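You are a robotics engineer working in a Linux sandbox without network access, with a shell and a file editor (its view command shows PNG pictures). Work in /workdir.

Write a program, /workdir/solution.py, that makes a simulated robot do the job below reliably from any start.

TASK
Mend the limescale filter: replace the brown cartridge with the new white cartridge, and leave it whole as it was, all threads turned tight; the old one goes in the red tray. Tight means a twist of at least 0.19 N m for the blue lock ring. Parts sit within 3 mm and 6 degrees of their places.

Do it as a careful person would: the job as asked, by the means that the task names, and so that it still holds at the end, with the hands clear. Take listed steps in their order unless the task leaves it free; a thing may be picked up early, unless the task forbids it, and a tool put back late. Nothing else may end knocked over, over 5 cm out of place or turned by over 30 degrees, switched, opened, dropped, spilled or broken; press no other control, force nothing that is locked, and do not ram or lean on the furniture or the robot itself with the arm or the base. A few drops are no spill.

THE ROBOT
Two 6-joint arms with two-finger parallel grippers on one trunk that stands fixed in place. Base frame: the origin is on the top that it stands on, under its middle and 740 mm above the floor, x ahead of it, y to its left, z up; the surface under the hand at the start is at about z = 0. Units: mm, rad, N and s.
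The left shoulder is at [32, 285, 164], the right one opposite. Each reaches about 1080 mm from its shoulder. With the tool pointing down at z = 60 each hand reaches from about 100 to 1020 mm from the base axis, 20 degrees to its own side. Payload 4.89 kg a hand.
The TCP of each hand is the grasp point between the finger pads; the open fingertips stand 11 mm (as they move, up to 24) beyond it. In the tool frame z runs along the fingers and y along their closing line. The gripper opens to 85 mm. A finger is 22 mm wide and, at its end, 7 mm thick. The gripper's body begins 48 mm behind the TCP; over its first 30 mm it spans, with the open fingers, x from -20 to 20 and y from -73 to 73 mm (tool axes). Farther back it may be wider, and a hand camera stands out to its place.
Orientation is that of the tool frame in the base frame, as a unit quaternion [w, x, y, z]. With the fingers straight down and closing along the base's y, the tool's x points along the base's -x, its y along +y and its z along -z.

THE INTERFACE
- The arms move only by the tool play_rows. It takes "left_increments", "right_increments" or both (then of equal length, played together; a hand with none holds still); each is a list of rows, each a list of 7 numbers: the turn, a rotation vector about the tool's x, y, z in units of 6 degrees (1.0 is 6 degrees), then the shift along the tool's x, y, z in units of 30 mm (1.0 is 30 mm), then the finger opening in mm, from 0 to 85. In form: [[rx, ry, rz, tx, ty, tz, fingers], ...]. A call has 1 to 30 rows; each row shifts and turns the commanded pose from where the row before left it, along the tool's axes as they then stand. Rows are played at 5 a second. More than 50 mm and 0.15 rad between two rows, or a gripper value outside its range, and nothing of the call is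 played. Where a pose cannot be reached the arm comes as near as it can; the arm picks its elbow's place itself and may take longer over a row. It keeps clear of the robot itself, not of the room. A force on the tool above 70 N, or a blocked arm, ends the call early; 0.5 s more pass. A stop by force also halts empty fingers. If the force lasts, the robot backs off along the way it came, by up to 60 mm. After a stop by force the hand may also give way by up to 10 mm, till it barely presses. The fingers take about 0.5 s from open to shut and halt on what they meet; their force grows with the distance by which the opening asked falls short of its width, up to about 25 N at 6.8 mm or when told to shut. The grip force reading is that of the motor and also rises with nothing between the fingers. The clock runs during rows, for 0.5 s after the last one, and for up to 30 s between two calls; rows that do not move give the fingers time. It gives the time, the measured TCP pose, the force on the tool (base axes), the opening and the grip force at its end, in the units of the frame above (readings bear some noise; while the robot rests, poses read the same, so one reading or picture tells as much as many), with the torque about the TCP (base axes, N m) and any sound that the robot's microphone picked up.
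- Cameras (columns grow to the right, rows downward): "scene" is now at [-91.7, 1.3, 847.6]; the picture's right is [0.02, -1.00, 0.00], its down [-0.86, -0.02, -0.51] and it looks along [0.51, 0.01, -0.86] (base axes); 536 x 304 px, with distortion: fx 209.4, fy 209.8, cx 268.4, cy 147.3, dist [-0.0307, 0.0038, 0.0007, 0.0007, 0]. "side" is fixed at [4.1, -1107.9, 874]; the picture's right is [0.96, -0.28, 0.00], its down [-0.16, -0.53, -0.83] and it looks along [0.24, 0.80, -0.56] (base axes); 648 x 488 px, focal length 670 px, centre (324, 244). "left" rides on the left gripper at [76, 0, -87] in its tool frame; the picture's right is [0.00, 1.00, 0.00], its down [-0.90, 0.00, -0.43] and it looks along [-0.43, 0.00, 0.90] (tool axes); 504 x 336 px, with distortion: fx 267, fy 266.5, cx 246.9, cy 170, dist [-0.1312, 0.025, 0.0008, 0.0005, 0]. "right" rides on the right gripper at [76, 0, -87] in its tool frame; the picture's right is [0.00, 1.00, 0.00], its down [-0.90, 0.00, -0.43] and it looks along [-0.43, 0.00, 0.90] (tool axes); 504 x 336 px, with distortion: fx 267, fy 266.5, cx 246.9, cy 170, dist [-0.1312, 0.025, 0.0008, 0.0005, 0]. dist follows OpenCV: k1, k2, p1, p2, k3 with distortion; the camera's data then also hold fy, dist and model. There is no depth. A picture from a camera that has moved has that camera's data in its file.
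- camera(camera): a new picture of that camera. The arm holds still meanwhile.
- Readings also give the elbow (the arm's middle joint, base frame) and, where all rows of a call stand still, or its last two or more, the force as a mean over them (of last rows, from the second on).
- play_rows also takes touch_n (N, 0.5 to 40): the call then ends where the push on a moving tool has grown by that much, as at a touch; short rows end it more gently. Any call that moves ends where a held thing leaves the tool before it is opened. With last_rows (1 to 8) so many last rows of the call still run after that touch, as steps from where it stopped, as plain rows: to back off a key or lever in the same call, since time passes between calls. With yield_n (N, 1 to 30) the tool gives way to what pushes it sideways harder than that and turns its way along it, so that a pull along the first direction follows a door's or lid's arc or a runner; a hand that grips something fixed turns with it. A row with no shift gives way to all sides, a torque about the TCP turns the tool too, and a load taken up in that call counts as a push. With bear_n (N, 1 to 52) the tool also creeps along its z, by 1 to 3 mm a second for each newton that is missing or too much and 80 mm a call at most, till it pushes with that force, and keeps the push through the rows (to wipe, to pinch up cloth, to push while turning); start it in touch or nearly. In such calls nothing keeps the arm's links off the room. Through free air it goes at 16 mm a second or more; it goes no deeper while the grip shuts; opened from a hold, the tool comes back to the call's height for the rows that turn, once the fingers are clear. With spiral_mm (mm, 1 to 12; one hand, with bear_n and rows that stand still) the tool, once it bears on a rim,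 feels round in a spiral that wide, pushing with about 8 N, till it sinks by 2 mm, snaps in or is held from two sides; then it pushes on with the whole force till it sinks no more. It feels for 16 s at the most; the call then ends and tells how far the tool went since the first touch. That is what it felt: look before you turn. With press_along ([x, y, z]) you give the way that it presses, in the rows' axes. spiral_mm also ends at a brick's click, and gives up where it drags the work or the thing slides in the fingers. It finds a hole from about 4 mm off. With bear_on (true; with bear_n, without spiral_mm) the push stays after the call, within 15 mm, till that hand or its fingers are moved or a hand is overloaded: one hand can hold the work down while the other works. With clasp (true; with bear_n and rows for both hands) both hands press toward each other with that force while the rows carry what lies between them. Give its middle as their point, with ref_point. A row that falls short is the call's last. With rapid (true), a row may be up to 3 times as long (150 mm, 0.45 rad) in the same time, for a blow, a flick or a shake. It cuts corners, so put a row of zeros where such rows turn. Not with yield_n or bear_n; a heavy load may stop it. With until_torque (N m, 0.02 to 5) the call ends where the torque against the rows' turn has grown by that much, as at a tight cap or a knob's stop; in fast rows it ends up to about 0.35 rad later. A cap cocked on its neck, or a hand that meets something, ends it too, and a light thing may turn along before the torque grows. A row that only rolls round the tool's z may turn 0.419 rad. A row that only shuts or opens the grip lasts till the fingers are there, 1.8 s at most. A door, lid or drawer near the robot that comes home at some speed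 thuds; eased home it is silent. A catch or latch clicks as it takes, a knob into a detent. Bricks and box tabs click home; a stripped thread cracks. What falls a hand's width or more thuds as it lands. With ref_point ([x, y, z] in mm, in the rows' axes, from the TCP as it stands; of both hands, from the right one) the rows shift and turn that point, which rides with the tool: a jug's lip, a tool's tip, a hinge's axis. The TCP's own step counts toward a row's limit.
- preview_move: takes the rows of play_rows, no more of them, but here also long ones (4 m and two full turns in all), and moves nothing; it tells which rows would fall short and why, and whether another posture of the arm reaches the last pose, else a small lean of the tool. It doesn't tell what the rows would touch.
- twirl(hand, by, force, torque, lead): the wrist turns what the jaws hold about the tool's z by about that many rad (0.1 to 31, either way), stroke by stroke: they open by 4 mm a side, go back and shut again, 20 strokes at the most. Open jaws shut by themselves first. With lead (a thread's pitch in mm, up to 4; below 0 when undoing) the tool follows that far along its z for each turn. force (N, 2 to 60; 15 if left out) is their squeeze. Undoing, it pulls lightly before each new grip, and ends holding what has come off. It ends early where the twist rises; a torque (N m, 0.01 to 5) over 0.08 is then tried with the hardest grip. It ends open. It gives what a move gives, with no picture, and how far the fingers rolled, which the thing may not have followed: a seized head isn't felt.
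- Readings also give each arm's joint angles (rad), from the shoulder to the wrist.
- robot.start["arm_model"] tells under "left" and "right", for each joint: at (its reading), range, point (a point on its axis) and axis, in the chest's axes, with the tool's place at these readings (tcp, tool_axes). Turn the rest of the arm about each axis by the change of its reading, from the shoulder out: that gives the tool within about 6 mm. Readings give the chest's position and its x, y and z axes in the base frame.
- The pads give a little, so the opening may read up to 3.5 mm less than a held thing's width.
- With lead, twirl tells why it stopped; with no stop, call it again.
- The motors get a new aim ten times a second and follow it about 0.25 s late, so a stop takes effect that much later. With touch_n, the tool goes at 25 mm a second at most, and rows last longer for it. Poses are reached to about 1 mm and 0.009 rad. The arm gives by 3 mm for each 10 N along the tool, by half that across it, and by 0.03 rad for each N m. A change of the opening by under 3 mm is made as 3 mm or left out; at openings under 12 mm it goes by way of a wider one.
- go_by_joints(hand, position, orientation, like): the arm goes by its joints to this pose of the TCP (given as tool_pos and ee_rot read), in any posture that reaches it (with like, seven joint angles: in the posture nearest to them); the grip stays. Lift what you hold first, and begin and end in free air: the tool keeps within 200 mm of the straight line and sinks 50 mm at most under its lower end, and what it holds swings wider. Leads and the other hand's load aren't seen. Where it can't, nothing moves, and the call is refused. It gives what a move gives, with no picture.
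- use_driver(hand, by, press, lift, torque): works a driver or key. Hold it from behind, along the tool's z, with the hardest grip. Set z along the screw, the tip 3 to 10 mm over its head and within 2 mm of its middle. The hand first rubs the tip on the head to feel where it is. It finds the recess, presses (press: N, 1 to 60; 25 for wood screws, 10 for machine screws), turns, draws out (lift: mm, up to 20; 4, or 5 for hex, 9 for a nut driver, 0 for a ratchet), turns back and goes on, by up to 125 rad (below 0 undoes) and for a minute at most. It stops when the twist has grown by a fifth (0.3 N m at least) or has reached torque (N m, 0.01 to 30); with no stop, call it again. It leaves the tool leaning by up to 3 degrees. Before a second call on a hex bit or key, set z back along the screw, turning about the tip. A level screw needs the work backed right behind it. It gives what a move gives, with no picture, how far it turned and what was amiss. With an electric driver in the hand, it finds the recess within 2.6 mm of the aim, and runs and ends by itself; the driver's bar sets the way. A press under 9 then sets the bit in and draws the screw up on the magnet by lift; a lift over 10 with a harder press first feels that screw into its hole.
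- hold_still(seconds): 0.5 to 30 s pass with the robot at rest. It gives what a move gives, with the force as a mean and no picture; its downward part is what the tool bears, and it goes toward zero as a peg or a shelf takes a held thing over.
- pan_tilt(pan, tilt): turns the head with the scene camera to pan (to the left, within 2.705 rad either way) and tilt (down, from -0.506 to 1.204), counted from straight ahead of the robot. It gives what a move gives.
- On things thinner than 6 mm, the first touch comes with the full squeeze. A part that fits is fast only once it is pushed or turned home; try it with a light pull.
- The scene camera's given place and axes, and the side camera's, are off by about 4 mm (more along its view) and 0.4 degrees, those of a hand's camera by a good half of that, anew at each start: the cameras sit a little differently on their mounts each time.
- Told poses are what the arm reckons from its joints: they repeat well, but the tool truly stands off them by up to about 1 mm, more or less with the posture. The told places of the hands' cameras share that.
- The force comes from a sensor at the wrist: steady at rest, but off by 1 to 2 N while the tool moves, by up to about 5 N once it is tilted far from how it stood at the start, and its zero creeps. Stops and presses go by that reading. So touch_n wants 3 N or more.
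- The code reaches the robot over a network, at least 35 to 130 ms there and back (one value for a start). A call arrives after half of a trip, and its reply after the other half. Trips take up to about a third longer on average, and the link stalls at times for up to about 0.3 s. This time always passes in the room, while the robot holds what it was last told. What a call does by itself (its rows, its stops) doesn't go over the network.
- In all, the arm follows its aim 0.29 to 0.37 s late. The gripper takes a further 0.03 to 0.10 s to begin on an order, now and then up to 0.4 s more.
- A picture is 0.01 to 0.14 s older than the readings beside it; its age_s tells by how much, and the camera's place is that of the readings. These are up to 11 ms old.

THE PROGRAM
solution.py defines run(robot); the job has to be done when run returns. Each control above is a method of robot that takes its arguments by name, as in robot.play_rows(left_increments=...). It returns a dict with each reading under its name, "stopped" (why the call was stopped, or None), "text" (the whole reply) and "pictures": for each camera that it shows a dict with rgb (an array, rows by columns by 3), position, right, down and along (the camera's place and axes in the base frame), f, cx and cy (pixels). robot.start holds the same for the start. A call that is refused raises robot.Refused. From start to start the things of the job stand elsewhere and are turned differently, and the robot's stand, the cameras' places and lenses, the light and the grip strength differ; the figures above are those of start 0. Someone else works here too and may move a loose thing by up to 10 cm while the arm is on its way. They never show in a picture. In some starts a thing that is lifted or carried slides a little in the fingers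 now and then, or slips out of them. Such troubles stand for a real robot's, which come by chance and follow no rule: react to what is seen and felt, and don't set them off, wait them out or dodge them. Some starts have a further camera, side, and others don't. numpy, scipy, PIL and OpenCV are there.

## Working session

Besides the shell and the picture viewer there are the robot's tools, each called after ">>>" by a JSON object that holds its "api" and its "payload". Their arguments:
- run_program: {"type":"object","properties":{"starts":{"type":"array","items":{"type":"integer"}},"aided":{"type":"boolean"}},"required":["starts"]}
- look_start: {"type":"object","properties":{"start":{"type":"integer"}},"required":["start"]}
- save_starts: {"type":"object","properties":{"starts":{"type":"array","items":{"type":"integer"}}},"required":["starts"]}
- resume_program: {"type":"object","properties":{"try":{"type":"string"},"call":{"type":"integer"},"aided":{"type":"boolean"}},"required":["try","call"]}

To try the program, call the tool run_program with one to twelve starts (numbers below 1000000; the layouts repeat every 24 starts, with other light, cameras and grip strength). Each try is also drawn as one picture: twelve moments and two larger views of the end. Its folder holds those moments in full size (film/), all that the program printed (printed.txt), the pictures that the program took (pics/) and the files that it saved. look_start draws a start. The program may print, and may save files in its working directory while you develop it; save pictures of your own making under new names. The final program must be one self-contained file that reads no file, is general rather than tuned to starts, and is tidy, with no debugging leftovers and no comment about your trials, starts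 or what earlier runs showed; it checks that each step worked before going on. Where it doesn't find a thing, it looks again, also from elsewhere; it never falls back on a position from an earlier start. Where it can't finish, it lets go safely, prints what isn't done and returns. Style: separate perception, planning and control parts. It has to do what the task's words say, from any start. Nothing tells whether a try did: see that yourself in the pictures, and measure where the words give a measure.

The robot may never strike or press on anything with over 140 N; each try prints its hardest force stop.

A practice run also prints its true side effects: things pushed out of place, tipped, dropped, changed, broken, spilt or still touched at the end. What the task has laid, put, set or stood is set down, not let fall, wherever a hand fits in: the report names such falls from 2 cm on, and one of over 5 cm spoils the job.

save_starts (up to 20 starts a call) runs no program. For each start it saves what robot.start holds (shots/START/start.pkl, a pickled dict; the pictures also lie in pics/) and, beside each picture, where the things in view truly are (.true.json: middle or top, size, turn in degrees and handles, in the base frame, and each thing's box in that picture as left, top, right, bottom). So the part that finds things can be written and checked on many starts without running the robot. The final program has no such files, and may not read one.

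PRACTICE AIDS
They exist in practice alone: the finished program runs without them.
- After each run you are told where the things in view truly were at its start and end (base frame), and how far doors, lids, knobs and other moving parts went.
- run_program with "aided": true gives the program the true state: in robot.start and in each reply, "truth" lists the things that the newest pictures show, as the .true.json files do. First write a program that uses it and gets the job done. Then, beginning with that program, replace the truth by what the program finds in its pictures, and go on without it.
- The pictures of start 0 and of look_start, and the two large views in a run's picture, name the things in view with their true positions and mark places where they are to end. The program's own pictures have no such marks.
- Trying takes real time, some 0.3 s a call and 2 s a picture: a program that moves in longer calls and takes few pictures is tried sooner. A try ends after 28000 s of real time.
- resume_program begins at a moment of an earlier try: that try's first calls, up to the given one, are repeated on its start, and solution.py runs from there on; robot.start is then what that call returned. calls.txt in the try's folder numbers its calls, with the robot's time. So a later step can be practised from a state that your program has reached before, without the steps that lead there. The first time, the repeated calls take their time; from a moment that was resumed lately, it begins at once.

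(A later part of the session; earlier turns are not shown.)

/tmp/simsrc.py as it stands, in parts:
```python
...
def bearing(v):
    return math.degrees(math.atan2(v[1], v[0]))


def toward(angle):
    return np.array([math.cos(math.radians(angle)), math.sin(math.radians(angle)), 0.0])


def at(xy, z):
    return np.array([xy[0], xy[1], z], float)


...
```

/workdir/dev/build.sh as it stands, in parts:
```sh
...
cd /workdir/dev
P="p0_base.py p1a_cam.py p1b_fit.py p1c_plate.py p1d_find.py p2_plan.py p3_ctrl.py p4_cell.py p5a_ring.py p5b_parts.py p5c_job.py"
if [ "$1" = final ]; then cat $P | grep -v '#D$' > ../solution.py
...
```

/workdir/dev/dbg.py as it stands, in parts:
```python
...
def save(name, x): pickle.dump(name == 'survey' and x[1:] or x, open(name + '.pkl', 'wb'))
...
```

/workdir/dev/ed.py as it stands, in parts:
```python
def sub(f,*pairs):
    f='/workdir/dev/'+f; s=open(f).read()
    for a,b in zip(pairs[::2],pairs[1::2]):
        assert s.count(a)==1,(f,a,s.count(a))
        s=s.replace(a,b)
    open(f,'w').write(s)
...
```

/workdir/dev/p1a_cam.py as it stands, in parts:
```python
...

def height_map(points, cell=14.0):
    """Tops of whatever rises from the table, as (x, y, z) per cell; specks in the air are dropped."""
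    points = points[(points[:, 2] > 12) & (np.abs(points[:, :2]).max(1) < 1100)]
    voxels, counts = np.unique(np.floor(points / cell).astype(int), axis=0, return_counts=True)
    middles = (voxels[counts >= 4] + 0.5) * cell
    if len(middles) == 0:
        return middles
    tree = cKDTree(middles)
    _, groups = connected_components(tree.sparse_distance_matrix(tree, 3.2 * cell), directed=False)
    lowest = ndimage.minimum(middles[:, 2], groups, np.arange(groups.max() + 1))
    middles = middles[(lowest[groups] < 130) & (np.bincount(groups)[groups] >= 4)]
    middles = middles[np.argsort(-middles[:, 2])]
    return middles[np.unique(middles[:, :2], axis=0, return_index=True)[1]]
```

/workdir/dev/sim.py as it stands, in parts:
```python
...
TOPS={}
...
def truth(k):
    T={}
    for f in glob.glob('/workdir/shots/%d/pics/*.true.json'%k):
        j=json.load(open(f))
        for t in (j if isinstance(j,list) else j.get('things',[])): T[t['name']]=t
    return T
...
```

```bash
cd /workdir/dev; cat sim.py; cat t_lf.py
```

```text
"""Kinematic stand-in for the robot: exercises planning and job logic on random layouts."""
import sys,pickle,glob,json,time,traceback
P="p0_base p1a_cam p1b_fit p1c_plate p1d_find p2_plan p3_ctrl p4_cell p5a_ring p5b_parts p5c_job".split()
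src=''.join(open('/workdir/dev/%s.py'%f).read() for f in P)
src='\n'.join(l for l in src.split('\n') if not l.endswith('#D'))
open('/tmp/simsrc.py','w').write(src); exec(compile(src,'/tmp/simsrc.py','exec'))
np.set_printoptions(precision=0,suppress=True,linewidth=200)
M=np.array([[0,1,0],[-.902,0,-.431],[-.431,0,.902]])
TOPS={}
for f in sorted(glob.glob('/workdir/runs/*/survey.pkl')):
    TOPS[int(f.split('start')[1].split('/')[0])%24]=pickle.load(open(f,'rb'))[-1]
def truth(k):
    T={}
    for f in glob.glob('/workdir/shots/%d/pics/*.true.json'%k):
        j=json.load(open(f))
        for t in (j if isinstance(j,list) else j.get('things',[])): T[t['name']]=t
    return T
class Fake:
    class Refused(Exception): pass
    def __init__(s,seed,p_slip,p_move,verbose):
        s.r=r=np.random.default_rng(seed); s.verbose=verbose; s.k=k=r.choice([k for k in TOPS if k!=14]); T=truth(k)
        s.start=pickle.load(open('/workdir/shots/%d/start.pkl'%k,'rb')); tops=TOPS[k]
        for n,rad in (('limescale filter head',90),('white cartridge',55)):
            tops=tops[np.linalg.norm(tops[:,:2]-T[n]['centre'][:2],axis=1)>rad]
        s.tops=tops[~((tops[:,2]<60)&(tops[:,1]<-60)&(tops[:,0]<470)&(tops[:,1]>-400))]
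        s.solid=cKDTree(s.tops[:,:2]); s.parts={}; s.head=s.tray=None
        s.head=s.spot((110,460),(-130,110),80); s.yaw=r.uniform(-180,180)
        s.tray=s.spot((200,400),(-320,-130),85,far=165)
        xy=s.spot((100,400),(100,320),25,far=115)
        s.parts={OLD:(at(s.head,SEAT_Z),UP),DOME:(at(s.head,SEAT_Z),UP),NEW:s.lying(NEW,xy) if r.random()<.4 else (at(xy,8),UP)}
        s.ring=0.; s.arm={}; s.t=0; s.calls=0; s.p_slip,s.p_move=p_slip,p_move; s.events=[]; s.moves=1; s.slips=2
        for side in SIDES:
            w,x,y,z=s.start[side+'_ee_rot']
            s.arm[side]=dict(p=np.array(s.start[side+'_tool_pos'],float),A=Rotation.from_quat([x,y,z,w]).as_matrix(),w=85.,held=None)
        L=T['limescale filter leaflet']; c=np.array(L['centre'])*(1,1,0); u,v=toward(L['yaw']),toward(L['yaw']+90); s.leaf_gap=(999,)
        s.leaf=cKDTree([c+a*u+(v0+(62-v0)*h/265)*v+h*UP for a in np.arange(-210,211,7) for h in np.linspace(0,265,40) for v0 in (-95,96)])
        s.links={side:Linkage(s.start,side) for side in SIDES}
        s.desc='L%d head %s %.0f tray %s new %s %s'%(k,s.head,s.yaw,s.tray,xy,'up' if s.parts[NEW][1][2]>.9 else 'lying %.0f'%bearing(s.parts[NEW][1]))
    def free(s,xy,rad,far,but=None):
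        others=[(s.head,far-0)]*(s.head is not None and but!='head')+[(s.tray,rad+80)]*(s.tray is not None and but!='tray')+[(f+a*p.length/2,rad+45) for p,(f,a) in s.parts.items() if p is not but and not (but=='head' and apart(f,s.head)<1)]
        return s.solid.query(xy[:2])[0]>rad+10 and all(apart(xy,o)>d for o,d in others) and apart(xy,(0,0))>rad+55 and min(apart(xy,(60,420)),apart(xy,(60,-420)))>rad+110 and xy[0]>60
    def spot(s,xs,ys,rad,far=0):
        for _ in range(2000):
            xy=np.array([s.r.uniform(*xs),s.r.uniform(*ys)])
            if s.free(xy,rad,far): return xy
        raise RuntimeError('no layout')
    def near(s,xy,lo,hi,rad,far,but):
        for i in range(3000):
            q=np.array(xy[:2])+toward(s.r.uniform(0,360))[:2]*s.r.uniform(lo,hi+i//10)
            if s.free(q,rad,far,but): return q
    def lying(s,part,xy):
        a=toward(s.r.uniform(-180,180))
        if part is DOME: a=unit(a-DOME_DROOP*UP); return at(xy,28.8)-unit(a*(1,1,0))*33-9.6*a,a
        return at(xy,14)-a*38,a
    def say(s,*a):
        s.events.append(' '.join(map(str,a)))
        if s.verbose: print('      *',s.calls,*a)
    def reply(s,stopped=None,text=''):
        d=dict(stopped=stopped,text=text,time=s.t); s.calls+=1
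        if s.calls>3000: raise RuntimeError('endless')
        for side,a in s.arm.items():
            x,y,z,w=Rotation.from_matrix(a['A']).as_quat(); tq=.45*(a['held']=='ring' and s.ring<=0 and s.closing)
            d.update({side+'_ee_rot':[w,x,y,z],side+'_tool_pos':a['p'].copy(),side+'_force':[0,0,0],side+'_wrist_torque':[0,0,tq],side+'_opening':a['w']})
        return d
    closing=False
    def support(s,foot): return SEAT_Z if apart(foot,s.head)<3 else TRAY_FLOOR if apart(foot,s.tray)<50 else 0.
    def lowest(s,part,f,a):
        r=part.width/2*math.sqrt(max(0,1-a[2]**2)); return min(f[2],(f+a*part.length)[2])-r
    def play_rows(s,touch_n=None,until_torque=None,**k):
        side='left' if 'left_increments' in k else 'right'; a=s.arm[side]; rows=k[side+'_increments']
        if s.moves and len(rows)>5 and s.calls>100 and s.r.random()<s.p_move: s.disturb()
        slip_at=s.r.integers(len(rows)) if s.slips and len(rows)>2 and not touch_n and s.r.random()<s.p_slip else -1
        for i,row in enumerate(rows):
            s.t+=.2; p0,A0=a['p'],a['A']
            assert np.linalg.norm(row[3:6])*30<50.1 and np.linalg.norm(row[:3])*6<8.6,row
            a['p']=p0+A0@(np.array(row[3:6])*30); a['A']=A0@Rotation.from_rotvec(np.radians(np.array(row[:3])*6)).as_matrix()
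            h=a['held']
            q=Pose(a['p'],bearing(a['A'][:,1])-90,math.degrees(math.atan2(a['A'][2,0],-a['A'][2,2]))); sp=np.concatenate(s.links[side].spheres([q],load_spheres(a['w']))[:3],1)[0]
            g=s.leaf.query(sp[:,:3])[0]-sp[:,3]
            if g.min()<s.leaf_gap[0]: s.leaf_gap=(round(g.min()),s.calls,side,int(g.argmin()),q.p,round(q.yaw),round(q.tilt))
            if h=='ring':
                d=wrap(bearing(a['A'][:,1])-bearing(A0[:,1])); s.ring=min(1080,max(0,s.ring+d)); s.closing|=d<-1
            elif h:
                part,f,ax=h; f,ax=a['p']+a['A']@f,a['A']@ax; s.parts[part]=(f,ax); low=s.lowest(part,f,ax)-s.support(f)
                if touch_n and low<0 and a['p'][2]<p0[2]:
                    a['p']=a['p']-low*UP; s.parts[part]=(f-low*UP,ax); return s.reply('touch')
                if i==slip_at and low>5:
                    s.slips-=1; q=s.near(f,0,60,30,100,part); s.parts[part]=s.lying(part,q) if s.r.random()<.7 else (at(q,0),UP)
                    a['held']=None; a['w']=row[6]; s.say('slip',part.name[:5],q,'lying %.0f'%bearing(s.parts[part][1]) if s.parts[part][1][2]<.9 else 'up'); return s.reply('left the tool')
            if h and row[6]>a['w']:
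                if h!='ring':
                    part=h[0]; f,ax=s.parts[part]
                    if ax[2]>.95: s.parts[part]=(at(f,s.support(f)),UP)
                    else:
                        m=f+ax*part.length/2; b=unit(ax*(1,1,0))
                        if part is DOME: b=unit(b-DOME_DROOP*UP); s.parts[part]=(at(f+9.6*ax,28.8)-9.6*b,b)
                        else: s.parts[part]=(at(m,14)-38*b,b)
                a['held']=None
            if not a['held']:
                if row[6]<a['w']:
                    if abs(row[6]-49)<.1 and apart(a['p'],s.head)<12: a['held']='ring'; a['w']=57.; continue
                    for part in (DOME,NEW,OLD):
                        f,ax=s.parts[part]; end=abs(ax@a['A'][:,1])>.7; w=part.length if end else part.width
                        d=a['p']-f; al=d@ax
                        if abs(row[6]-(w-9))<.1 and 0<al<part.length and np.linalg.norm(d-al*ax)<25:
                            a['held']=(part,a['A'].T@(f-a['p']),a['A'].T@ax); a['w']=w-1; break
                if not a['held']: a['w']=row[6]
        s.t+=.5
        return s.reply()
    def disturb(s):
        held=[a['held'] for a in s.arm.values() if a['held']]
        if any(a['p'][2]<130 for a in s.arm.values()): return
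        names=['tray','head']+[p for p in s.parts if apart(s.parts[p][0],s.head)>1 and apart(s.parts[p][0],s.tray)>60 and not any(h[0] is p for h in held if h!='ring')]
        n=names[s.r.integers(len(names))]; s.moves-=1
        if n in('tray','head'):
            old=getattr(s,n); q=s.near(old,40,100,80,165,n)
            if q is None: return
            for p,(f,a) in s.parts.items():
                if apart(f,old)<50 and f[2]<45: s.parts[p]=(f+at(q-old,0),a)
            setattr(s,n,q)
        else:
            f,a=s.parts[n]; q=s.near(f,40,100,30,115,n); s.parts[n]=(at(q,f[2] if a[2]<.9 else 0),a)
        s.say('moved',getattr(n,'name',n)[:5],q)
    def preview_move(s,**k): return dict(text='')
    def hold_still(s,seconds): s.t+=seconds; return s.reply()
    def pan_tilt(s,**k): return s.reply()
    def camera(s,camera):
        s.calls+=1; a=s.arm.get(camera) or s.arm['left']; ax=M@a['A'].T
        pic=dict(rgb=np.zeros((336,504,3),np.uint8),f=267,cx=247,cy=170,position=a['p']+a['A']@(76,0,-87),right=ax[0],down=ax[1],along=ax[2])
        return dict(pictures={camera:pic})
def sees(view,pts): return view.shows(pts).all() and view.place[2]<620
def f_part(view,part,near,reach=170):
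    f,a=R.parts[part]
    if any(x['held'] and x['held'][0] is part for x in R.arm.values()): return None
    return Sighting(f,a,.8) if apart(f,near)<reach and sees(view,[f,f+a*part.length]) else None
find_cartridge=f_part
def find_dome(view,near): return f_part(view,DOME,near)
def find_standing_dome(view,near,reach=170,z=0): return f_part(view,DOME,near)
def find_plate(view,near,half=190):
    return Plate(R.head.copy(),R.yaw,np.arange(4),None) if apart(near,R.head)<half and view.shows(on_plate(R.head,R.yaw,PLATE_HOLES,5)).sum()>=3 else None
def fit_plate(views,plates,with_mount=False): return plates[0],np.zeros(6),.3
def find_tray(view,near,reach=220): return Blob(at(R.tray,30),130,130) if apart(near,R.tray)<reach and sees(view,[at(R.tray,30)+65*toward(a) for a in range(0,360,90)]) else None
def foot_height(view,part,xy,guess):
    f,a=R.parts[part]; return (f[2]+(R.ring/180 if part is DOME else 0),.8) if apart(f,xy)<3 and a[2]>.9 else (0,0)
def find_in_hand(view,part,place,axes,hold): return hold
def stereo_points(*a): return np.zeros((0,3))
def height_map(points):
    extra=[(*R.tray+65*toward(a)[:2],30) for a in range(0,360,15)]+[(*(f+a*l)[:2],(f+a*l)[2]+10) for p,(f,a) in R.parts.items() for l in (0,p.length)]
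    return np.vstack([R.tops,extra])
def likely_places(views,tops,colour,z,*_):
    if views[0] is not R.seen[0]: R.seen=(views[0],dict(brass=R.head.copy(),red=R.tray.copy(),**{p.bands[0].colour:f for p,(f,a) in R.parts.items()}))
    return [at(R.seen[1][colour],z)]
def bare_share(view,xy,radius):
    if not view.shows([at(xy,0)+radius*toward(a) for a in range(0,360,90)]).all(): return None
    return float(R.solid.query(xy[:2])[0]>radius)
if __name__=='__main__':
    lo,hi,ps,pm=int(sys.argv[1]),int(sys.argv[2]),float(sys.argv[3]),float(sys.argv[4]); verbose=len(sys.argv)>5
    import builtins; bad=0
    if verbose:
        for cls,names in ((Handler,'pick_up stand_up put_on_table put_on_head put_in_tray draw_out recover find_part set_down'),(Cell,'use survey')):
            for n in names.split():
                def w(f,n):
                    def g(self,*a,**k):
                        builtins.print(R.calls,n,[getattr(x,'name',x if isinstance(x,(str,np.ndarray)) else '') for x in a],k); return f(self,*a,**k)
                    return g
                setattr(cls,n,w(getattr(cls,n),n))
    for seed in range(lo,hi):
        try: R=Fake(seed,ps,pm,verbose)
        except RuntimeError: continue
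        R.seen=(None,); out=[]; print=lambda *a:out.append(' '.join(map(str,a))); t=time.time()
        try: run(R)
        except Exception: out.append(traceback.format_exc()[-700:])
        print=builtins.print
        ok=out==['Done.'] and apart(R.parts[NEW][0],R.head)<1 and apart(R.parts[DOME][0],R.head)<1 and apart(R.parts[OLD][0],R.tray)<50 and R.ring<1
        bad+=not ok
        print(seed,'ok ' if ok else 'BAD','%d calls %.0fs cpu %.0fs'%(R.calls,R.t,time.time()-t),'L%d leaf'%R.k,*R.leaf_gap,*([] if ok and not verbose else [R.desc,R.events,out]),flush=True)
    print('bad',bad)
import sys; __name__='x'; exec(open('/workdir/dev/sim.py').read())
ims=[]
for f in sorted(glob.glob('/workdir/runs/02[235]*/survey.pkl')):
    k=int(f.split('start')[1].split('/')[0])%24; T=truth(k).get('limescale filter leaflet')
    if not T: continue
    pts,tops=pickle.load(open(f,'rb')); c=np.array(T['centre'])*(1,1,0); u,v=toward(T['yaw']),toward(T['yaw']+90)
    L=np.column_stack([(tops-c)@u,(tops-c)@v,tops[:,2]]); L=L[(np.abs(L[:,0])<260)&(np.abs(L[:,1])<140)]
    Q=np.column_stack([(pts-c)@u,(pts-c)@v,pts[:,2]]); Q=Q[(np.abs(Q[:,0])<260)&(np.abs(Q[:,1])<140)]
    im=np.full((310,830,3),255,np.uint8)
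    for q in Q[::3]: im[int(np.clip(300-q[2],0,309)),int(q[0]+260)]=(170,170,170); im[int(np.clip(300-q[2],0,309)),int(q[1]+680)]=(170,170,170)
    for q in L: cv2.circle(im,(int(q[0]+260),int(300-q[2])),2,(255,0,0),-1); cv2.circle(im,(int(q[1]+680),int(300-q[2])),2,(255,0,0),-1)
    cv2.rectangle(im,(50,35),(470,300),(0,0,255)); cv2.rectangle(im,(680-96,35),(680+96,300),(0,0,255)); cv2.putText(im,f[14:25],(5,15),0,.5,(0,0,0))
    ims.append(cv2.resize(im,None,fx=.6,fy=.6,interpolation=cv2.INTER_AREA))
    print(f[14:25],'u',L[L[:,2]>200,0].min(),L[L[:,2]>200,0].max(),'top',L[:,2].max())
ims=(ims+[ims[0]*0]*9)[:18]
from PIL import Image
Image.fromarray(np.vstack([np.hstack(ims[i:i+3]) for i in range(0,18,3)])).save('/tmp/lf.png')
```

```bash
cd /workdir/dev; cat > t_lf2.py <<'E'
import sys; __name__='x'; exec(open('/workdir/dev/sim.py').read())
ims=[]
for k in sorted(TOPS):
    TT=truth(k); T=TT.get('limescale filter leaflet'); tops=TOPS[k]
    if len(sys.argv)>1: tops=squared_off(tops)
    im=np.full((400,500,3),255,np.uint8)
    px=lambda p:(int(250-p[1]/3.2),int(340-p[0]/3.2))
    for t in tops[np.argsort(tops[:,2])]:
        c=cv2.applyColorMap(np.uint8([[np.clip(t[2]/300*255,0,255)]]),cv2.COLORMAP_JET)[0,0][::-1]
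        cv2.circle(im,px(t),2,[int(v) for v in c],-1)
    if T:
        c=np.array(T['centre'])*(1,1,0); u,v=toward(T['yaw']),toward(T['yaw']+90)
        cv2.polylines(im,[np.array([px(c+a*210*u+b*96*v) for a,b in((1,1),(1,-1),(-1,-1),(-1,1))])],True,(0,0,0))
    for p in ((0,0),(60,420),(60,-420)): cv2.circle(im,px(p),20,(0,0,0))
    cv2.putText(im,str(k),(5,20),0,.7,(0,0,0)); cv2.rectangle(im,(0,0),(499,399),(0,0,0))
    ims.append(cv2.resize(im,None,fx=.66,fy=.66,interpolation=cv2.INTER_AREA))
ims=(ims+[ims[0]*0]*9)[:24]
from PIL import Image
Image.fromarray(np.vstack([np.hstack(ims[i:i+6]) for i in range(0,24,6)])).save('/tmp/lf2.png')
print(sorted(TOPS)); print(truth(0).keys())
E
python3 t_lf2.py
```

```text
[0, 1, 2, 3, 4, 5, 6, 7, 8, 9, 10, 11, 12, 13, 14, 15, 16, 17, 18, 19, 20, 21, 22, 23]
dict_keys(['limescale filter head', 'white cartridge', 'clear filter dome', 'blue lock ring', 'brown cartridge', 'scale scrap', 'limescale filter leaflet', 'red tray', 'blue pyjama top', 'cartridge stand'])
```

View /tmp/lf2.png

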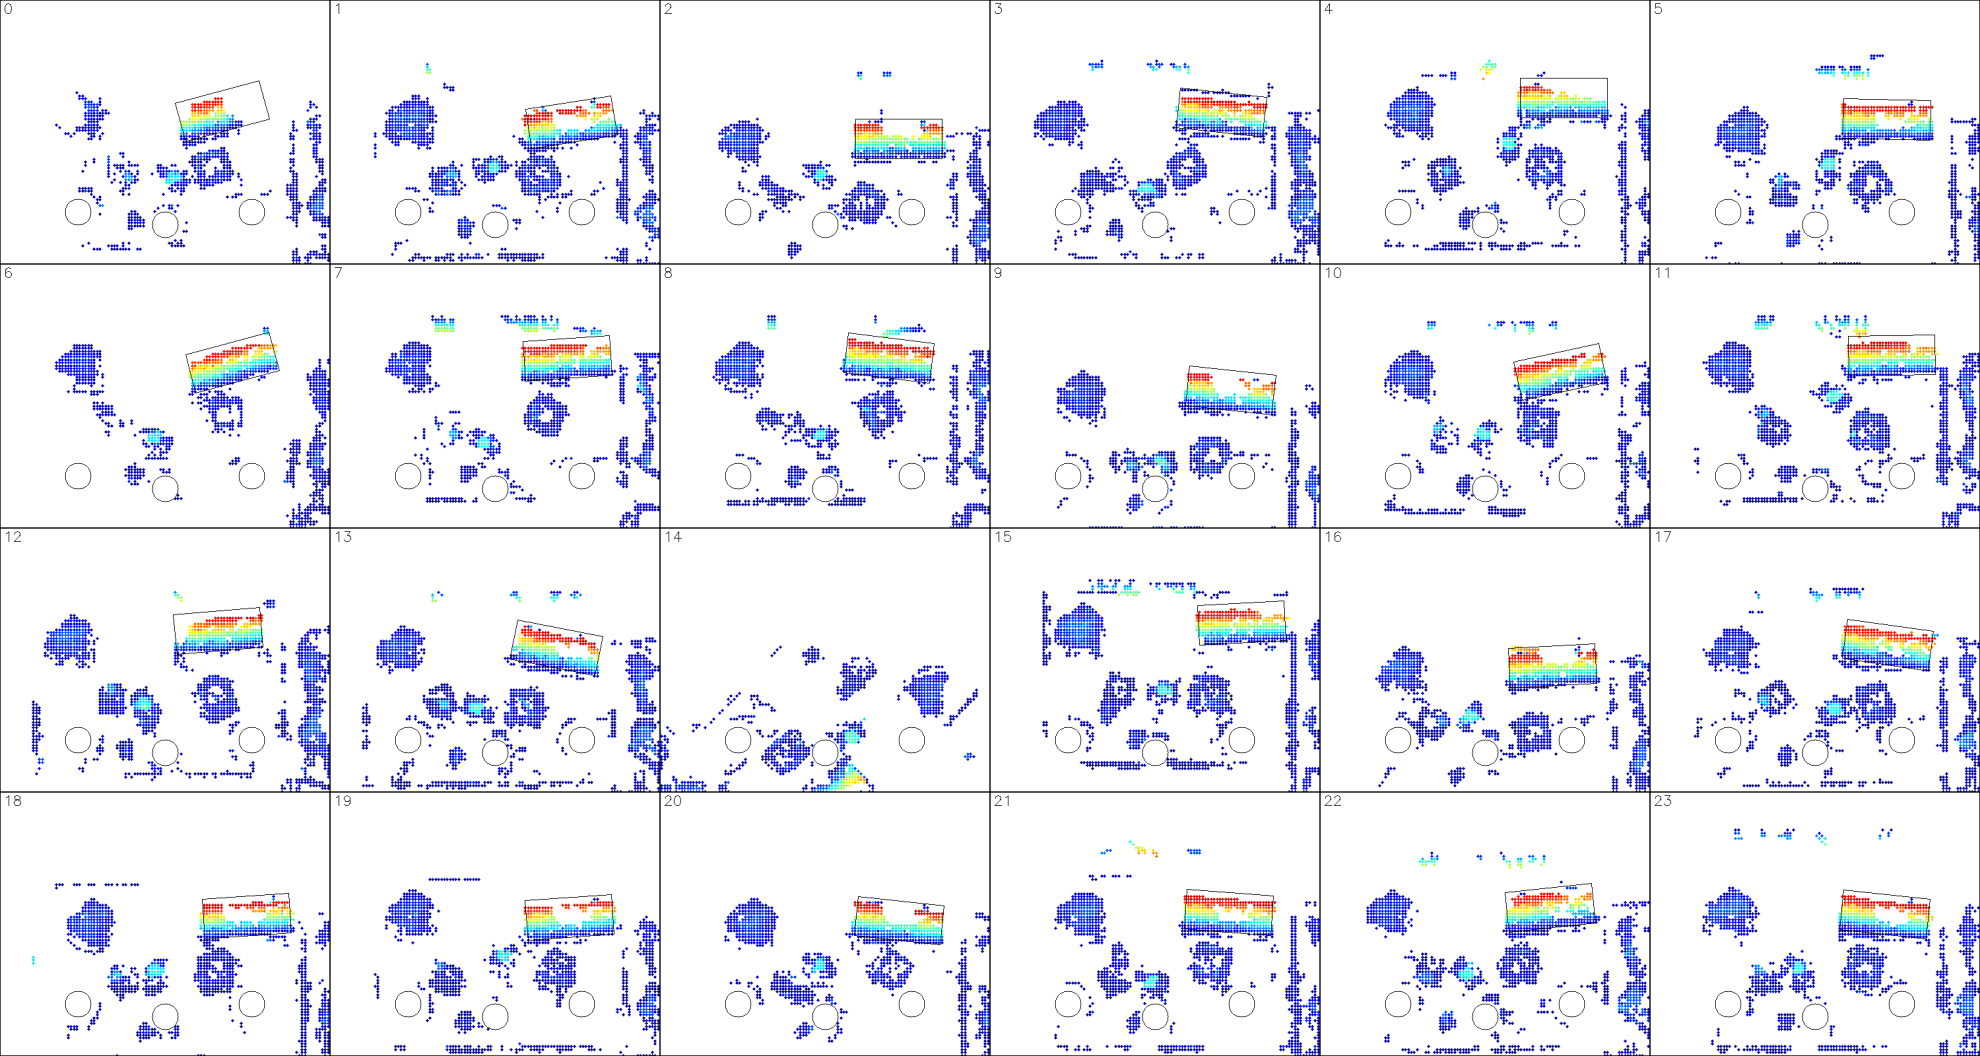

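```bash
cd /workdir/dev; cat ed.py; python3 - <<'E'
from ed import *
sub('p1a_cam.py','''def height_map(points, cell=14.0):''','''def clusters(points, reach):
    """A label for each point, shared by those that are linked by steps of at most this length."""
    tree = cKDTree(points)
    return connected_components(tree.sparse_distance_matrix(tree, reach), directed=False)[1]


def whole_panels(tops, cell):
    """Tops all over each large sloping face, such as a propped-up sheet, whose blank parts give no heights."""
    tall, panels = tops[tops[:, 2] > 50], []
    groups = clusters(tall, 2.5 * cell)
    for label in np.flatnonzero(np.bincount(groups) >= 60):
        xy, z = tall[groups == label, :2], tall[groups == label, 2]
        middle = xy.mean(0)
        terms = np.column_stack([xy - middle, np.ones(len(z))])
        plane = least_squares(lambda p: terms @ p - z, np.linalg.lstsq(terms, z, rcond=None)[0], loss="cauchy", f_scale=8.0)
        on, slope = np.abs(plane.fun) < 20, np.linalg.norm(plane.x[:2])
        if on.mean() > 0.6 and slope > 0.5:
            uphill, level = (toward(bearing(plane.x) + turn)[:2] for turn in (0.0, 90.0))
            spans = (xy[on] - middle) @ level
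            panels += [at(middle + along * level + (height - plane.x[2]) / slope * uphill, height)
                       for along in np.linspace(spans.min() - cell, spans.max() + cell, int(np.ptp(spans) / cell) + 3)
                       for height in np.arange(z[on].max() + cell, 40, -cell)]
    return np.reshape(panels, (-1, 3))


def height_map(points, cell=14.0):''',
'''    tree = cKDTree(middles)
    _, groups = connected_components(tree.sparse_distance_matrix(tree, 3.2 * cell), directed=False)
''','''    groups = clusters(middles, 3.2 * cell)
''',
'''    return middles[np.unique(middles[:, :2], axis=0, return_index=True)[1]]
''','''    tops = middles[np.unique(middles[:, :2], axis=0, return_index=True)[1]]
    return np.vstack([tops, whole_panels(tops, cell)])
''')
sub('sim.py',"    return np.vstack([R.tops,extra])","    tops=np.vstack([R.tops,extra]); return np.vstack([tops,whole_panels(tops,14.)])")
sub('t_lf2.py',"tops=squared_off(tops)","tops=np.vstack([tops,whole_panels(tops,14.)])")
E
python3 t_lf2.py 1; python3 - <<'E'
import sys; __name__='x'; exec(open('/workdir/dev/sim.py').read())
print(whole_panels(np.zeros((0,3)),14.).shape, whole_panels(np.array([[0,0,60.]]),14.).shape)
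E
```

```text
def sub(f,*pairs):
    f='/workdir/dev/'+f; s=open(f).read()
    for a,b in zip(pairs[::2],pairs[1::2]):
        assert s.count(a)==1,(f,a,s.count(a))
        s=s.replace(a,b)
    open(f,'w').write(s)
def between(f,a,b,new):
    f='/workdir/dev/'+f; s=open(f).read(); i=s.index(a); j=s.index(b,i) if b else len(s)
    open(f,'w').write(s[:i]+new+s[j:])
[0, 1, 2, 3, 4, 5, 6, 7, 8, 9, 10, 11, 12, 13, 14, 15, 16, 17, 18, 19, 20, 21, 22, 23]
dict_keys(['limescale filter head', 'white cartridge', 'clear filter dome', 'blue lock ring', 'brown cartridge', 'scale scrap', 'limescale filter leaflet', 'red tray', 'blue pyjama top', 'cartridge stand'])
(0, 3) (0, 3)
```

View /tmp/lf2.png

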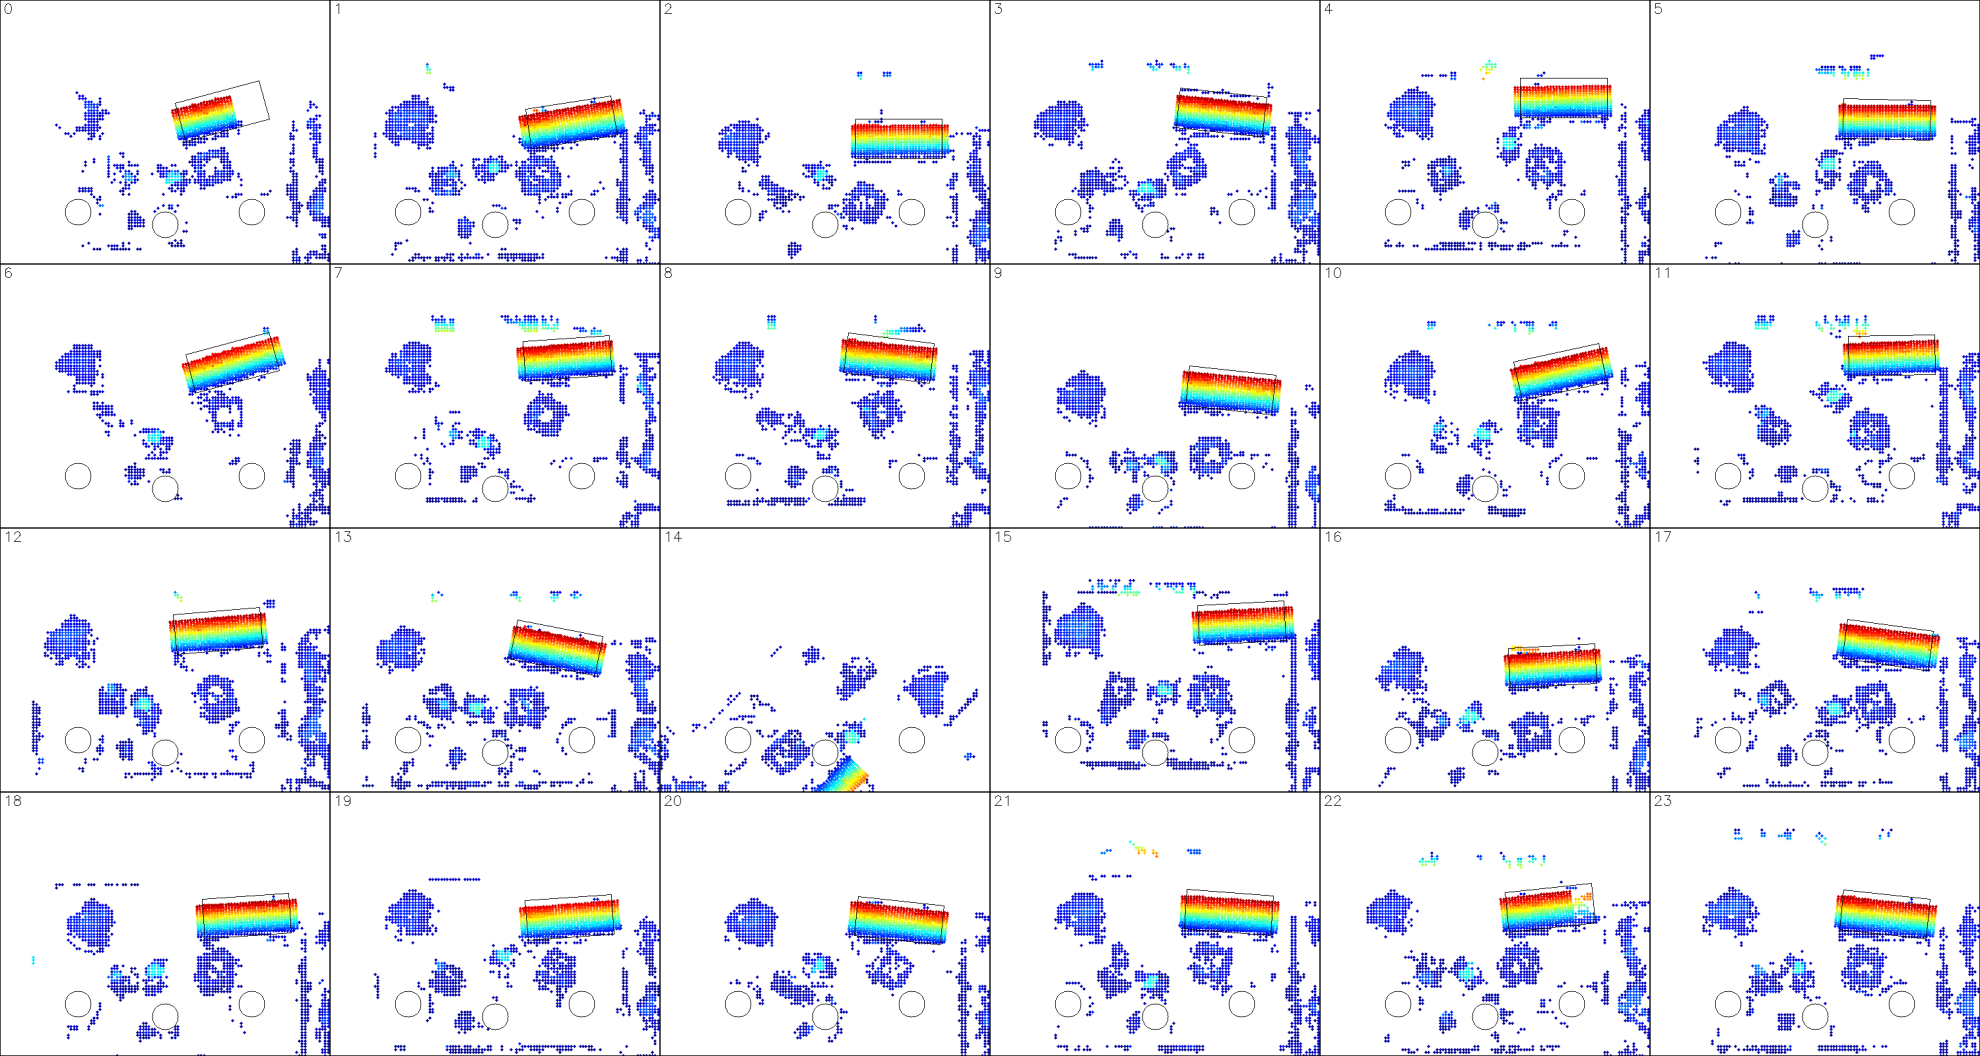

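```bash
cd /workdir/dev; python3 - <<'E'
from ed import *
sub('p1a_cam.py','clusters(tall, 2.5 * cell)','clusters(tall, 3.2 * cell)')
E
export OMP_NUM_THREADS=1; (python3 sim.py 1000 1090 0 0 > /tmp/s1.txt &  python3 sim.py 1100 1170 0.1 0.02 > /tmp/s2.txt; wait); for f in /tmp/s1.txt /tmp/s2.txt; do tail -1 $f; grep BAD $f | cut -c1-420; sort -n -k10 $f | head -7 | cut -c1-120; done
```

```text
bad 0
bad 0
1046 ok  428 calls 529s cpu 2s L0 leaf 21 0 right 16 [ 567. -263.  290.] 0 0
1062 ok  372 calls 503s cpu 3s L19 leaf 25 189 left 5 [548. -32.  63.] -255 0
1049 ok  390 calls 513s cpu 3s L23 leaf 26 0 right 14 [ 608. -137.  290.] 0 0
1065 ok  405 calls 514s cpu 3s L23 leaf 26 0 right 14 [ 608. -137.  290.] 0 0
1029 ok  526 calls 593s cpu 3s L10 leaf 27 79 left 14 [ 402. -113.   59.] 53 55
1043 ok  488 calls 567s cpu 3s L13 leaf 31 443 left 2 [373. -76.  57.] 45 55
bad 1
1131 BAD 277 calls 414s cpu 93s L16 leaf 39 256 right 0 [239. -83.  25.] 75 0 L16 head [281.  71.] 93 tray [ 249. -270.] new [139. 234.] lying 62 ['slip white [202. -47.] up'] ['While clearing up: the right arm cannot get out of the way.', 'Stopped: the right arm cannot get out of the way. Not done: fit the white cartridge, put the dome back, tighten the lock ring, clear the hands.']
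bad 1
1115 ok  537 calls 632s cpu 7s L0 leaf 21 0 right 16 [ 567. -263.  290.] 0 0
1148 ok  472 calls 609s cpu 7s L0 leaf 21 0 right 16 [ 567. -263.  290.] 0 0
1153 ok  416 calls 605s cpu 4s L0 leaf 21 0 right 16 [ 567. -263.  290.] 0 0
1118 ok  375 calls 498s cpu 3s L23 leaf 26 0 right 14 [ 608. -137.  290.] 0 0
1150 ok  436 calls 571s cpu 4s L23 leaf 26 0 right 14 [ 608. -137.  290.] 0 0
1145 ok  373 calls 508s cpu 3s L3 leaf 29 73 left 12 [415.  63.  91.] -30 55
```

```bash
cd /workdir/dev; cat p5a_ring.py p5c_job.py
```

```text
class RingHand:
    """A slanted hand at the lock ring. It turns the ring by circling the filter's axis."""

    WIDTH, OPENING = 58.0, 72.0

    def __init__(self, cell, ring_z, undoing):
        self.cell, self.z = cell, ring_z
        self.sense = 1.0 if undoing else -1.0
        self.turned = self.press = self.idle = 0.0
        self.grips = 0
        self.come()

    def come(self):
        """Finds the head and brings the better placed hand to the ring."""
        cell = self.cell
        for _ in range(5):
            cell.find_head()
            windows = {side: cell.planner.ring_window(side, cell.plate.xy, self.z) for side in SIDES}
            spans = {side: w[1] - w[0] + 10 * (cell.arm is cell.arms[side]) for side, w in windows.items() if w}
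            if not spans:
                break
            cell.use(max(spans, key=spans.get))
            cell.calibrate()
            self.arm, self.xy = cell.arm, cell.plate.xy
            if self._come_near(*windows[self.arm.side]):
                return
        raise Trouble("no hand gets at the lock ring")

    def _come_near(self, low, high):
        arm = self.arm
        arm.set_fingers(OPEN)
        while high - low >= 30.0:
            self.first, self.last = (low, high) if self.sense > 0 else (high, low)
            if self.cell.go(self._pose(self.first, back=55.0), [self._pose(self.first)] + self._arc(self.first, self.last, 0.0)):
                log('ring window', arm.side, low, high)  #D
                seen = self._sight()
                if seen is None or apart(seen.foot, self.xy) > 3.0:
                    return False
                arm.set_fingers(self.OPENING)
                if arm.feel(self._pose(self.first), 4.0):
                    return True
                self.leave()
                return False
            low, high = low + 10.0, high - 10.0
        return False

    def _sight(self):
        view = self.cell.look()
        seen = find_standing_dome(view, self.xy, z=SEAT_Z + self.z - RING_Z)
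        plate = find_plate(view, self.xy)  #D
        log('   ring seen', seen and (seen.foot[:2] - tr('ring')[:2], 'sup %.2f' % seen.support), 'axis err', self.xy - tr('head')[:2], 'plate', plate and (plate.xy - tr('head')[:2], len(plate.holes), '%.1f' % wrap(2 * (plate.yaw - self.cell.plate.yaw))))  #D
        return seen

    def _pose(self, yaw, rise=0.0, back=0.0):
        return drawn_back(ring_pose(self.xy, self.z + 3.0 + rise, yaw), back)

    def _arc(self, start, end, rise, lead=0.0, step=7.5):
        yaws = np.linspace(start, end, max(1, math.ceil(abs(end - start) / step)) + 1)[1:]
        return [self._pose(yaw, rise + lead * (yaw - start) / 360.0) for yaw in yaws]

    def stroke_left(self):
        return abs(self.last - self.arm.pose.yaw)

    def take(self, press, stroke=360.0):
        """Grips the ring where a stroke this long, or the longest one, begins, and presses down by that many mm."""
        self.grips += 1
        if self.grips > 90:
            raise Trouble("the lock ring does not follow the hand")
        for _ in range(3):
            arm = self.arm
            self.let_go()
            has_room = self.stroke_left() >= min(stroke, abs(self.last - self.first) - 0.1)
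            went = has_room or arm.follow(self._arc(arm.pose.yaw, self.first, 0.0))
            self.idle = arm.twist(self.xy, 2)
            if went and arm.grip(self.WIDTH):
                self.press = press
                arm.move(self._pose(arm.pose.yaw, -press))
                return
            self.leave()
            self.come()
        raise Trouble("the fingers do not close on the lock ring")

    def turn(self, angle=360.0, step=7.5, **options):
        """Turns the held ring on by this angle, to the stroke's end at most. False if the turn was stopped."""
        start = self.arm.pose.yaw
        end = start + self.sense * min(angle, self.stroke_left())
        went_on = self.arm.follow(self._arc(start, end, -self.press, PITCH, step), **options)
        angle = self.arm.pose.yaw - start
        self.turned += self.sense * angle
        self.z = float(np.clip(self.z + PITCH * angle / 360.0, RING_Z, RING_Z + PITCH * TURNS))
        return went_on

    def turn_to(self, goal, press):
        """Turns the ring, stroke by stroke, till about this angle has been turned in all."""
        while self.turned < goal - 20.0:
            self.take(press)
            self.turn(goal - self.turned)
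            log('   turned %.0f tw %.2f' % (self.turned, self.resistance()), self.arm.force, 'yaws', [TRUTH[NAMES[k]]['yaw'] for k in ('head', 'ring') if NAMES[k] in TRUTH])  #D

    def ease_on(self, press, wanted):
        """One stroke in small steps, ended once the twist seems over the wanted one. Gives the twist reached."""
        self.take(press, stroke=40.0)
        readings = [0.0]
        while len(readings) <= 14 and self.stroke_left() > 1.0 and np.mean(readings[-2:]) < 1.2 * wanted:
            self.turn(4.0 if readings[-1] < 0.5 * wanted else 2.0, step=2.0)
            readings.append(self.resistance())
        twist = self.release_twist()
        log('   turned %.0f' % self.turned, np.round(readings, 2).tolist(), 'twist %.2f' % twist)  #D
        return twist

    def resistance(self):
        """A rough reading of the twist with which the ring resists."""
        return -self.sense * (self.arm.twist(self.xy) - self.idle)

    def release_twist(self):
        """Lets go, and gives the twist that this took off the tool: the sensor's own offset drops out of it."""
        held = self.arm.twist(self.xy, 3)
        self.let_go()
        return -self.sense * (held - self.arm.twist(self.xy, 3))

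    def lifts_freely(self):
        """Pulls lightly on the ring and lets go. True if the thread did not hold it."""
        if self.arm.opening > self.WIDTH:
            self.take(press=0.0, stroke=0.0)
        arm = self.arm
        arm.move(self._pose(arm.pose.yaw, 2.5))
        arm.wait()
        pulling = arm.force[2]
        self.let_go()
        arm.wait()
        log('   pull %.1f' % (arm.force[2] - pulling))  #D
        return arm.force[2] - pulling < 3.5

    def let_go(self):
        if self.arm.opening < self.WIDTH:
            self.arm.move(self._pose(self.arm.pose.yaw))
            self.arm.set_fingers(self.OPENING)

    def leave(self):
        self.let_go()
        self.arm.move(self._pose(self.arm.pose.yaw, back=55.0), shift=20.0)


# ======================================================================================
# The job
# ======================================================================================

TIGHT = 0.33            # the twist that the ring has to show, well over the 0.19 asked for
FULL_RUN = 360.0 * TURNS


class Job:
    """The steps of the repair. Each checks its result and tries again where it can."""

    def __init__(self, robot):
        self.cell = Cell(robot)
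        self.parts = Handler(self.cell)

    def steps(self):
        return [("find the parts", self.take_stock),
                ("undo the lock ring", self.undo_ring),
                ("set the dome aside", self.set_dome_aside),
                ("put the brown cartridge in the red tray", self.discard_old),
                ("fit the white cartridge", lambda: self.fit(NEW)),
                ("put the dome back", lambda: self.fit(DOME)),
                ("tighten the lock ring", self.close_up),
                ("clear the hands", self.cell.rest)]

    def persist(self, attempt, failure):
        """Repeats an attempt till it reports success; a part that slips out is found again."""
        for _ in range(7):
            try:
                if attempt():
                    return
            except Slipped as slip:
                log('SLIPPED', slip.part.name, self.cell.arm.place)  #D
                self.parts.recover(slip.part)
        raise Trouble(failure)

    def take_stock(self):
        self.cell.wake()
        self.cell.survey()
        self.cell.find_head()
        self.parts.find_part(NEW)
        self.parts.find_tray()

    def break_loose(self):
        """Turns the ring off its seat. A head that turns along is turned back, and then held down harder."""
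        cell = self.cell
        for press in (6.0, 9.0, 12.0):
            hand = RingHand(cell, RING_Z, undoing=True)
            yaw = cell.plate.yaw
            hand.take(press)
            log('F', hand.arm.force, 'w', hand.arm.width)  #D
            hand.turn(8.0, step=2.0)
            log('   break %.2f' % hand.resistance(), hand.arm.force)  #D
            hand.turn(22.0)
            twist = hand.release_twist()
            log('   loose? twist= %.2f' % twist)  #D
            if twist < 0.18:
                return hand
            hand.leave()
            cell.find_head()
            log('   head turned %.1f' % (cell.plate.yaw - yaw))  #D
            if cell.plate.yaw - yaw < 10.0:
                return RingHand(cell, RING_Z, undoing=True)
            hand = RingHand(cell, RING_Z, undoing=False)
            hand.take(press=0.0)
            hand.turn(cell.plate.yaw - yaw, step=3.0)
            hand.leave()
        raise Trouble("the head turns along with the lock ring")

    def undo_ring(self, height=0.0):
        """Unscrews the ring from this height over its seat. A ring that has come free must not be pressed: it binds."""
        hand = RingHand(self.cell, RING_Z + height, undoing=True) if height else self.break_loose()
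        run = FULL_RUN * (1.0 - height / (PITCH * TURNS))
        hand.turn_to(run - 50.0, press=3.0)
        for more in np.arange(60.0 if run else 0.0, FULL_RUN, 120.0):
            hand.turn_to(run + more, press=0.0)
            if hand.lifts_freely():
                return hand.leave()
        raise Trouble("the lock ring does not come off")

    def set_dome_aside(self):
        parts = self.parts

        def attempt():
            if DOME in parts.on_head:
                if not parts.take(DOME, parts.head_errand(DOME)):
                    self.undo_ring(height=PITCH * TURNS)
                    return False
                parts.put_on_table(self.cell.plate.xy)
            return True

        self.persist(attempt, "the dome does not come off")

    def discard_old(self):
        parts = self.parts

        def attempt():
            if OLD not in parts.on_head and OLD not in parts.fallen and parts.is_in_tray(OLD):
                return True
            if parts.take(OLD, parts.tray_errand(OLD)):
                parts.put_in_tray()
            return False

        try:
            self.persist(attempt, "the brown cartridge does not get into the tray")
        except Trouble:
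            if OLD not in parts.fallen or not parts.is_in_tray(OLD):    # one that fell into the tray may stay there
                raise

    def fit(self, part):
        parts = self.parts

        def attempt():
            if part is DOME and NEW not in parts.on_head:
                self.fit(NEW)
            if part in parts.on_head:
                expected = PITCH * TURNS * (part is DOME)       # the dome's ring rests on the top of its thread
                height = parts.height_on_head(part, expected)
                if height is None:
                    parts.find_fallen(part, self.cell.plate.xy)
                elif height < expected + 3.0:
                    return True
            if parts.take(part, parts.head_errand(part)):
                parts.put_on_head()
            return False

        self.persist(attempt, f"the {part.name} does not sit on the head")

    def tighten_ring(self):
        """Runs the ring down its thread, then turns it on in small steps till it shows the twist."""
        hand = RingHand(self.cell, RING_Z + PITCH * TURNS, undoing=False)
        twist, press = 0.0, 5.0
        while twist < TIGHT:
            if hand.turned > 2 * FULL_RUN:
                raise Trouble("the lock ring does not take")
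            if twist < 0.5 * TIGHT and hand.turned < FULL_RUN - 60.0:
                hand.take(press=3.0)
                ran_freely = hand.turn(FULL_RUN - 50.0 - hand.turned, until_torque=0.35)
                twist = 0.0 if ran_freely else hand.release_twist()
                log('   turned %.0f tw %.2f' % (hand.turned, twist), hand.arm.force, ran_freely)  #D
            else:
                press = min(press + 1.5 * (twist > 0.5 * TIGHT), 11.0)      # holds the head ever faster
                twist = hand.ease_on(press, TIGHT)
        hand.leave()

    def close_up(self):
        """Tightens the ring. One that gets tight above its place is undone, and the dome is seated anew."""
        for _ in range(3):
            self.tighten_ring()
            height = self.parts.height_on_head(DOME, 0.0)
            if height is not None and height <= 3.5:
                return
            if height is not None:
                self.undo_ring(min(height, PITCH * TURNS))
                self.set_dome_aside()
            self.fit(DOME)
        raise Trouble("the lock ring does not go home")

    def give_up(self):
        """Stands down what a hand holds, at worst right where it is, and takes the hands away."""
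        cell = self.cell
        for step in (lambda: cell.holding() and self.parts.put_on_table(MIDDLE),
                     lambda: cell.holding() and self.parts.put_down_here(), cell.rest):
            try:
                step()
            except Trouble as trouble:
                print(f"While clearing up: {trouble}.")


def run(robot):
    robot = Spy(robot)  #D
    job = Job(robot)
    steps = job.steps()
    for index, (name, step) in enumerate(steps):
        try:
            log('==', name)  #D
            step()
        except Trouble as trouble:
            log('TROUBLE', trouble)  #D
            job.give_up()
            print(f"Stopped: {trouble}. Not done: {', '.join(name for name, _ in steps[index:])}.")
            return
    print("Done.")
```

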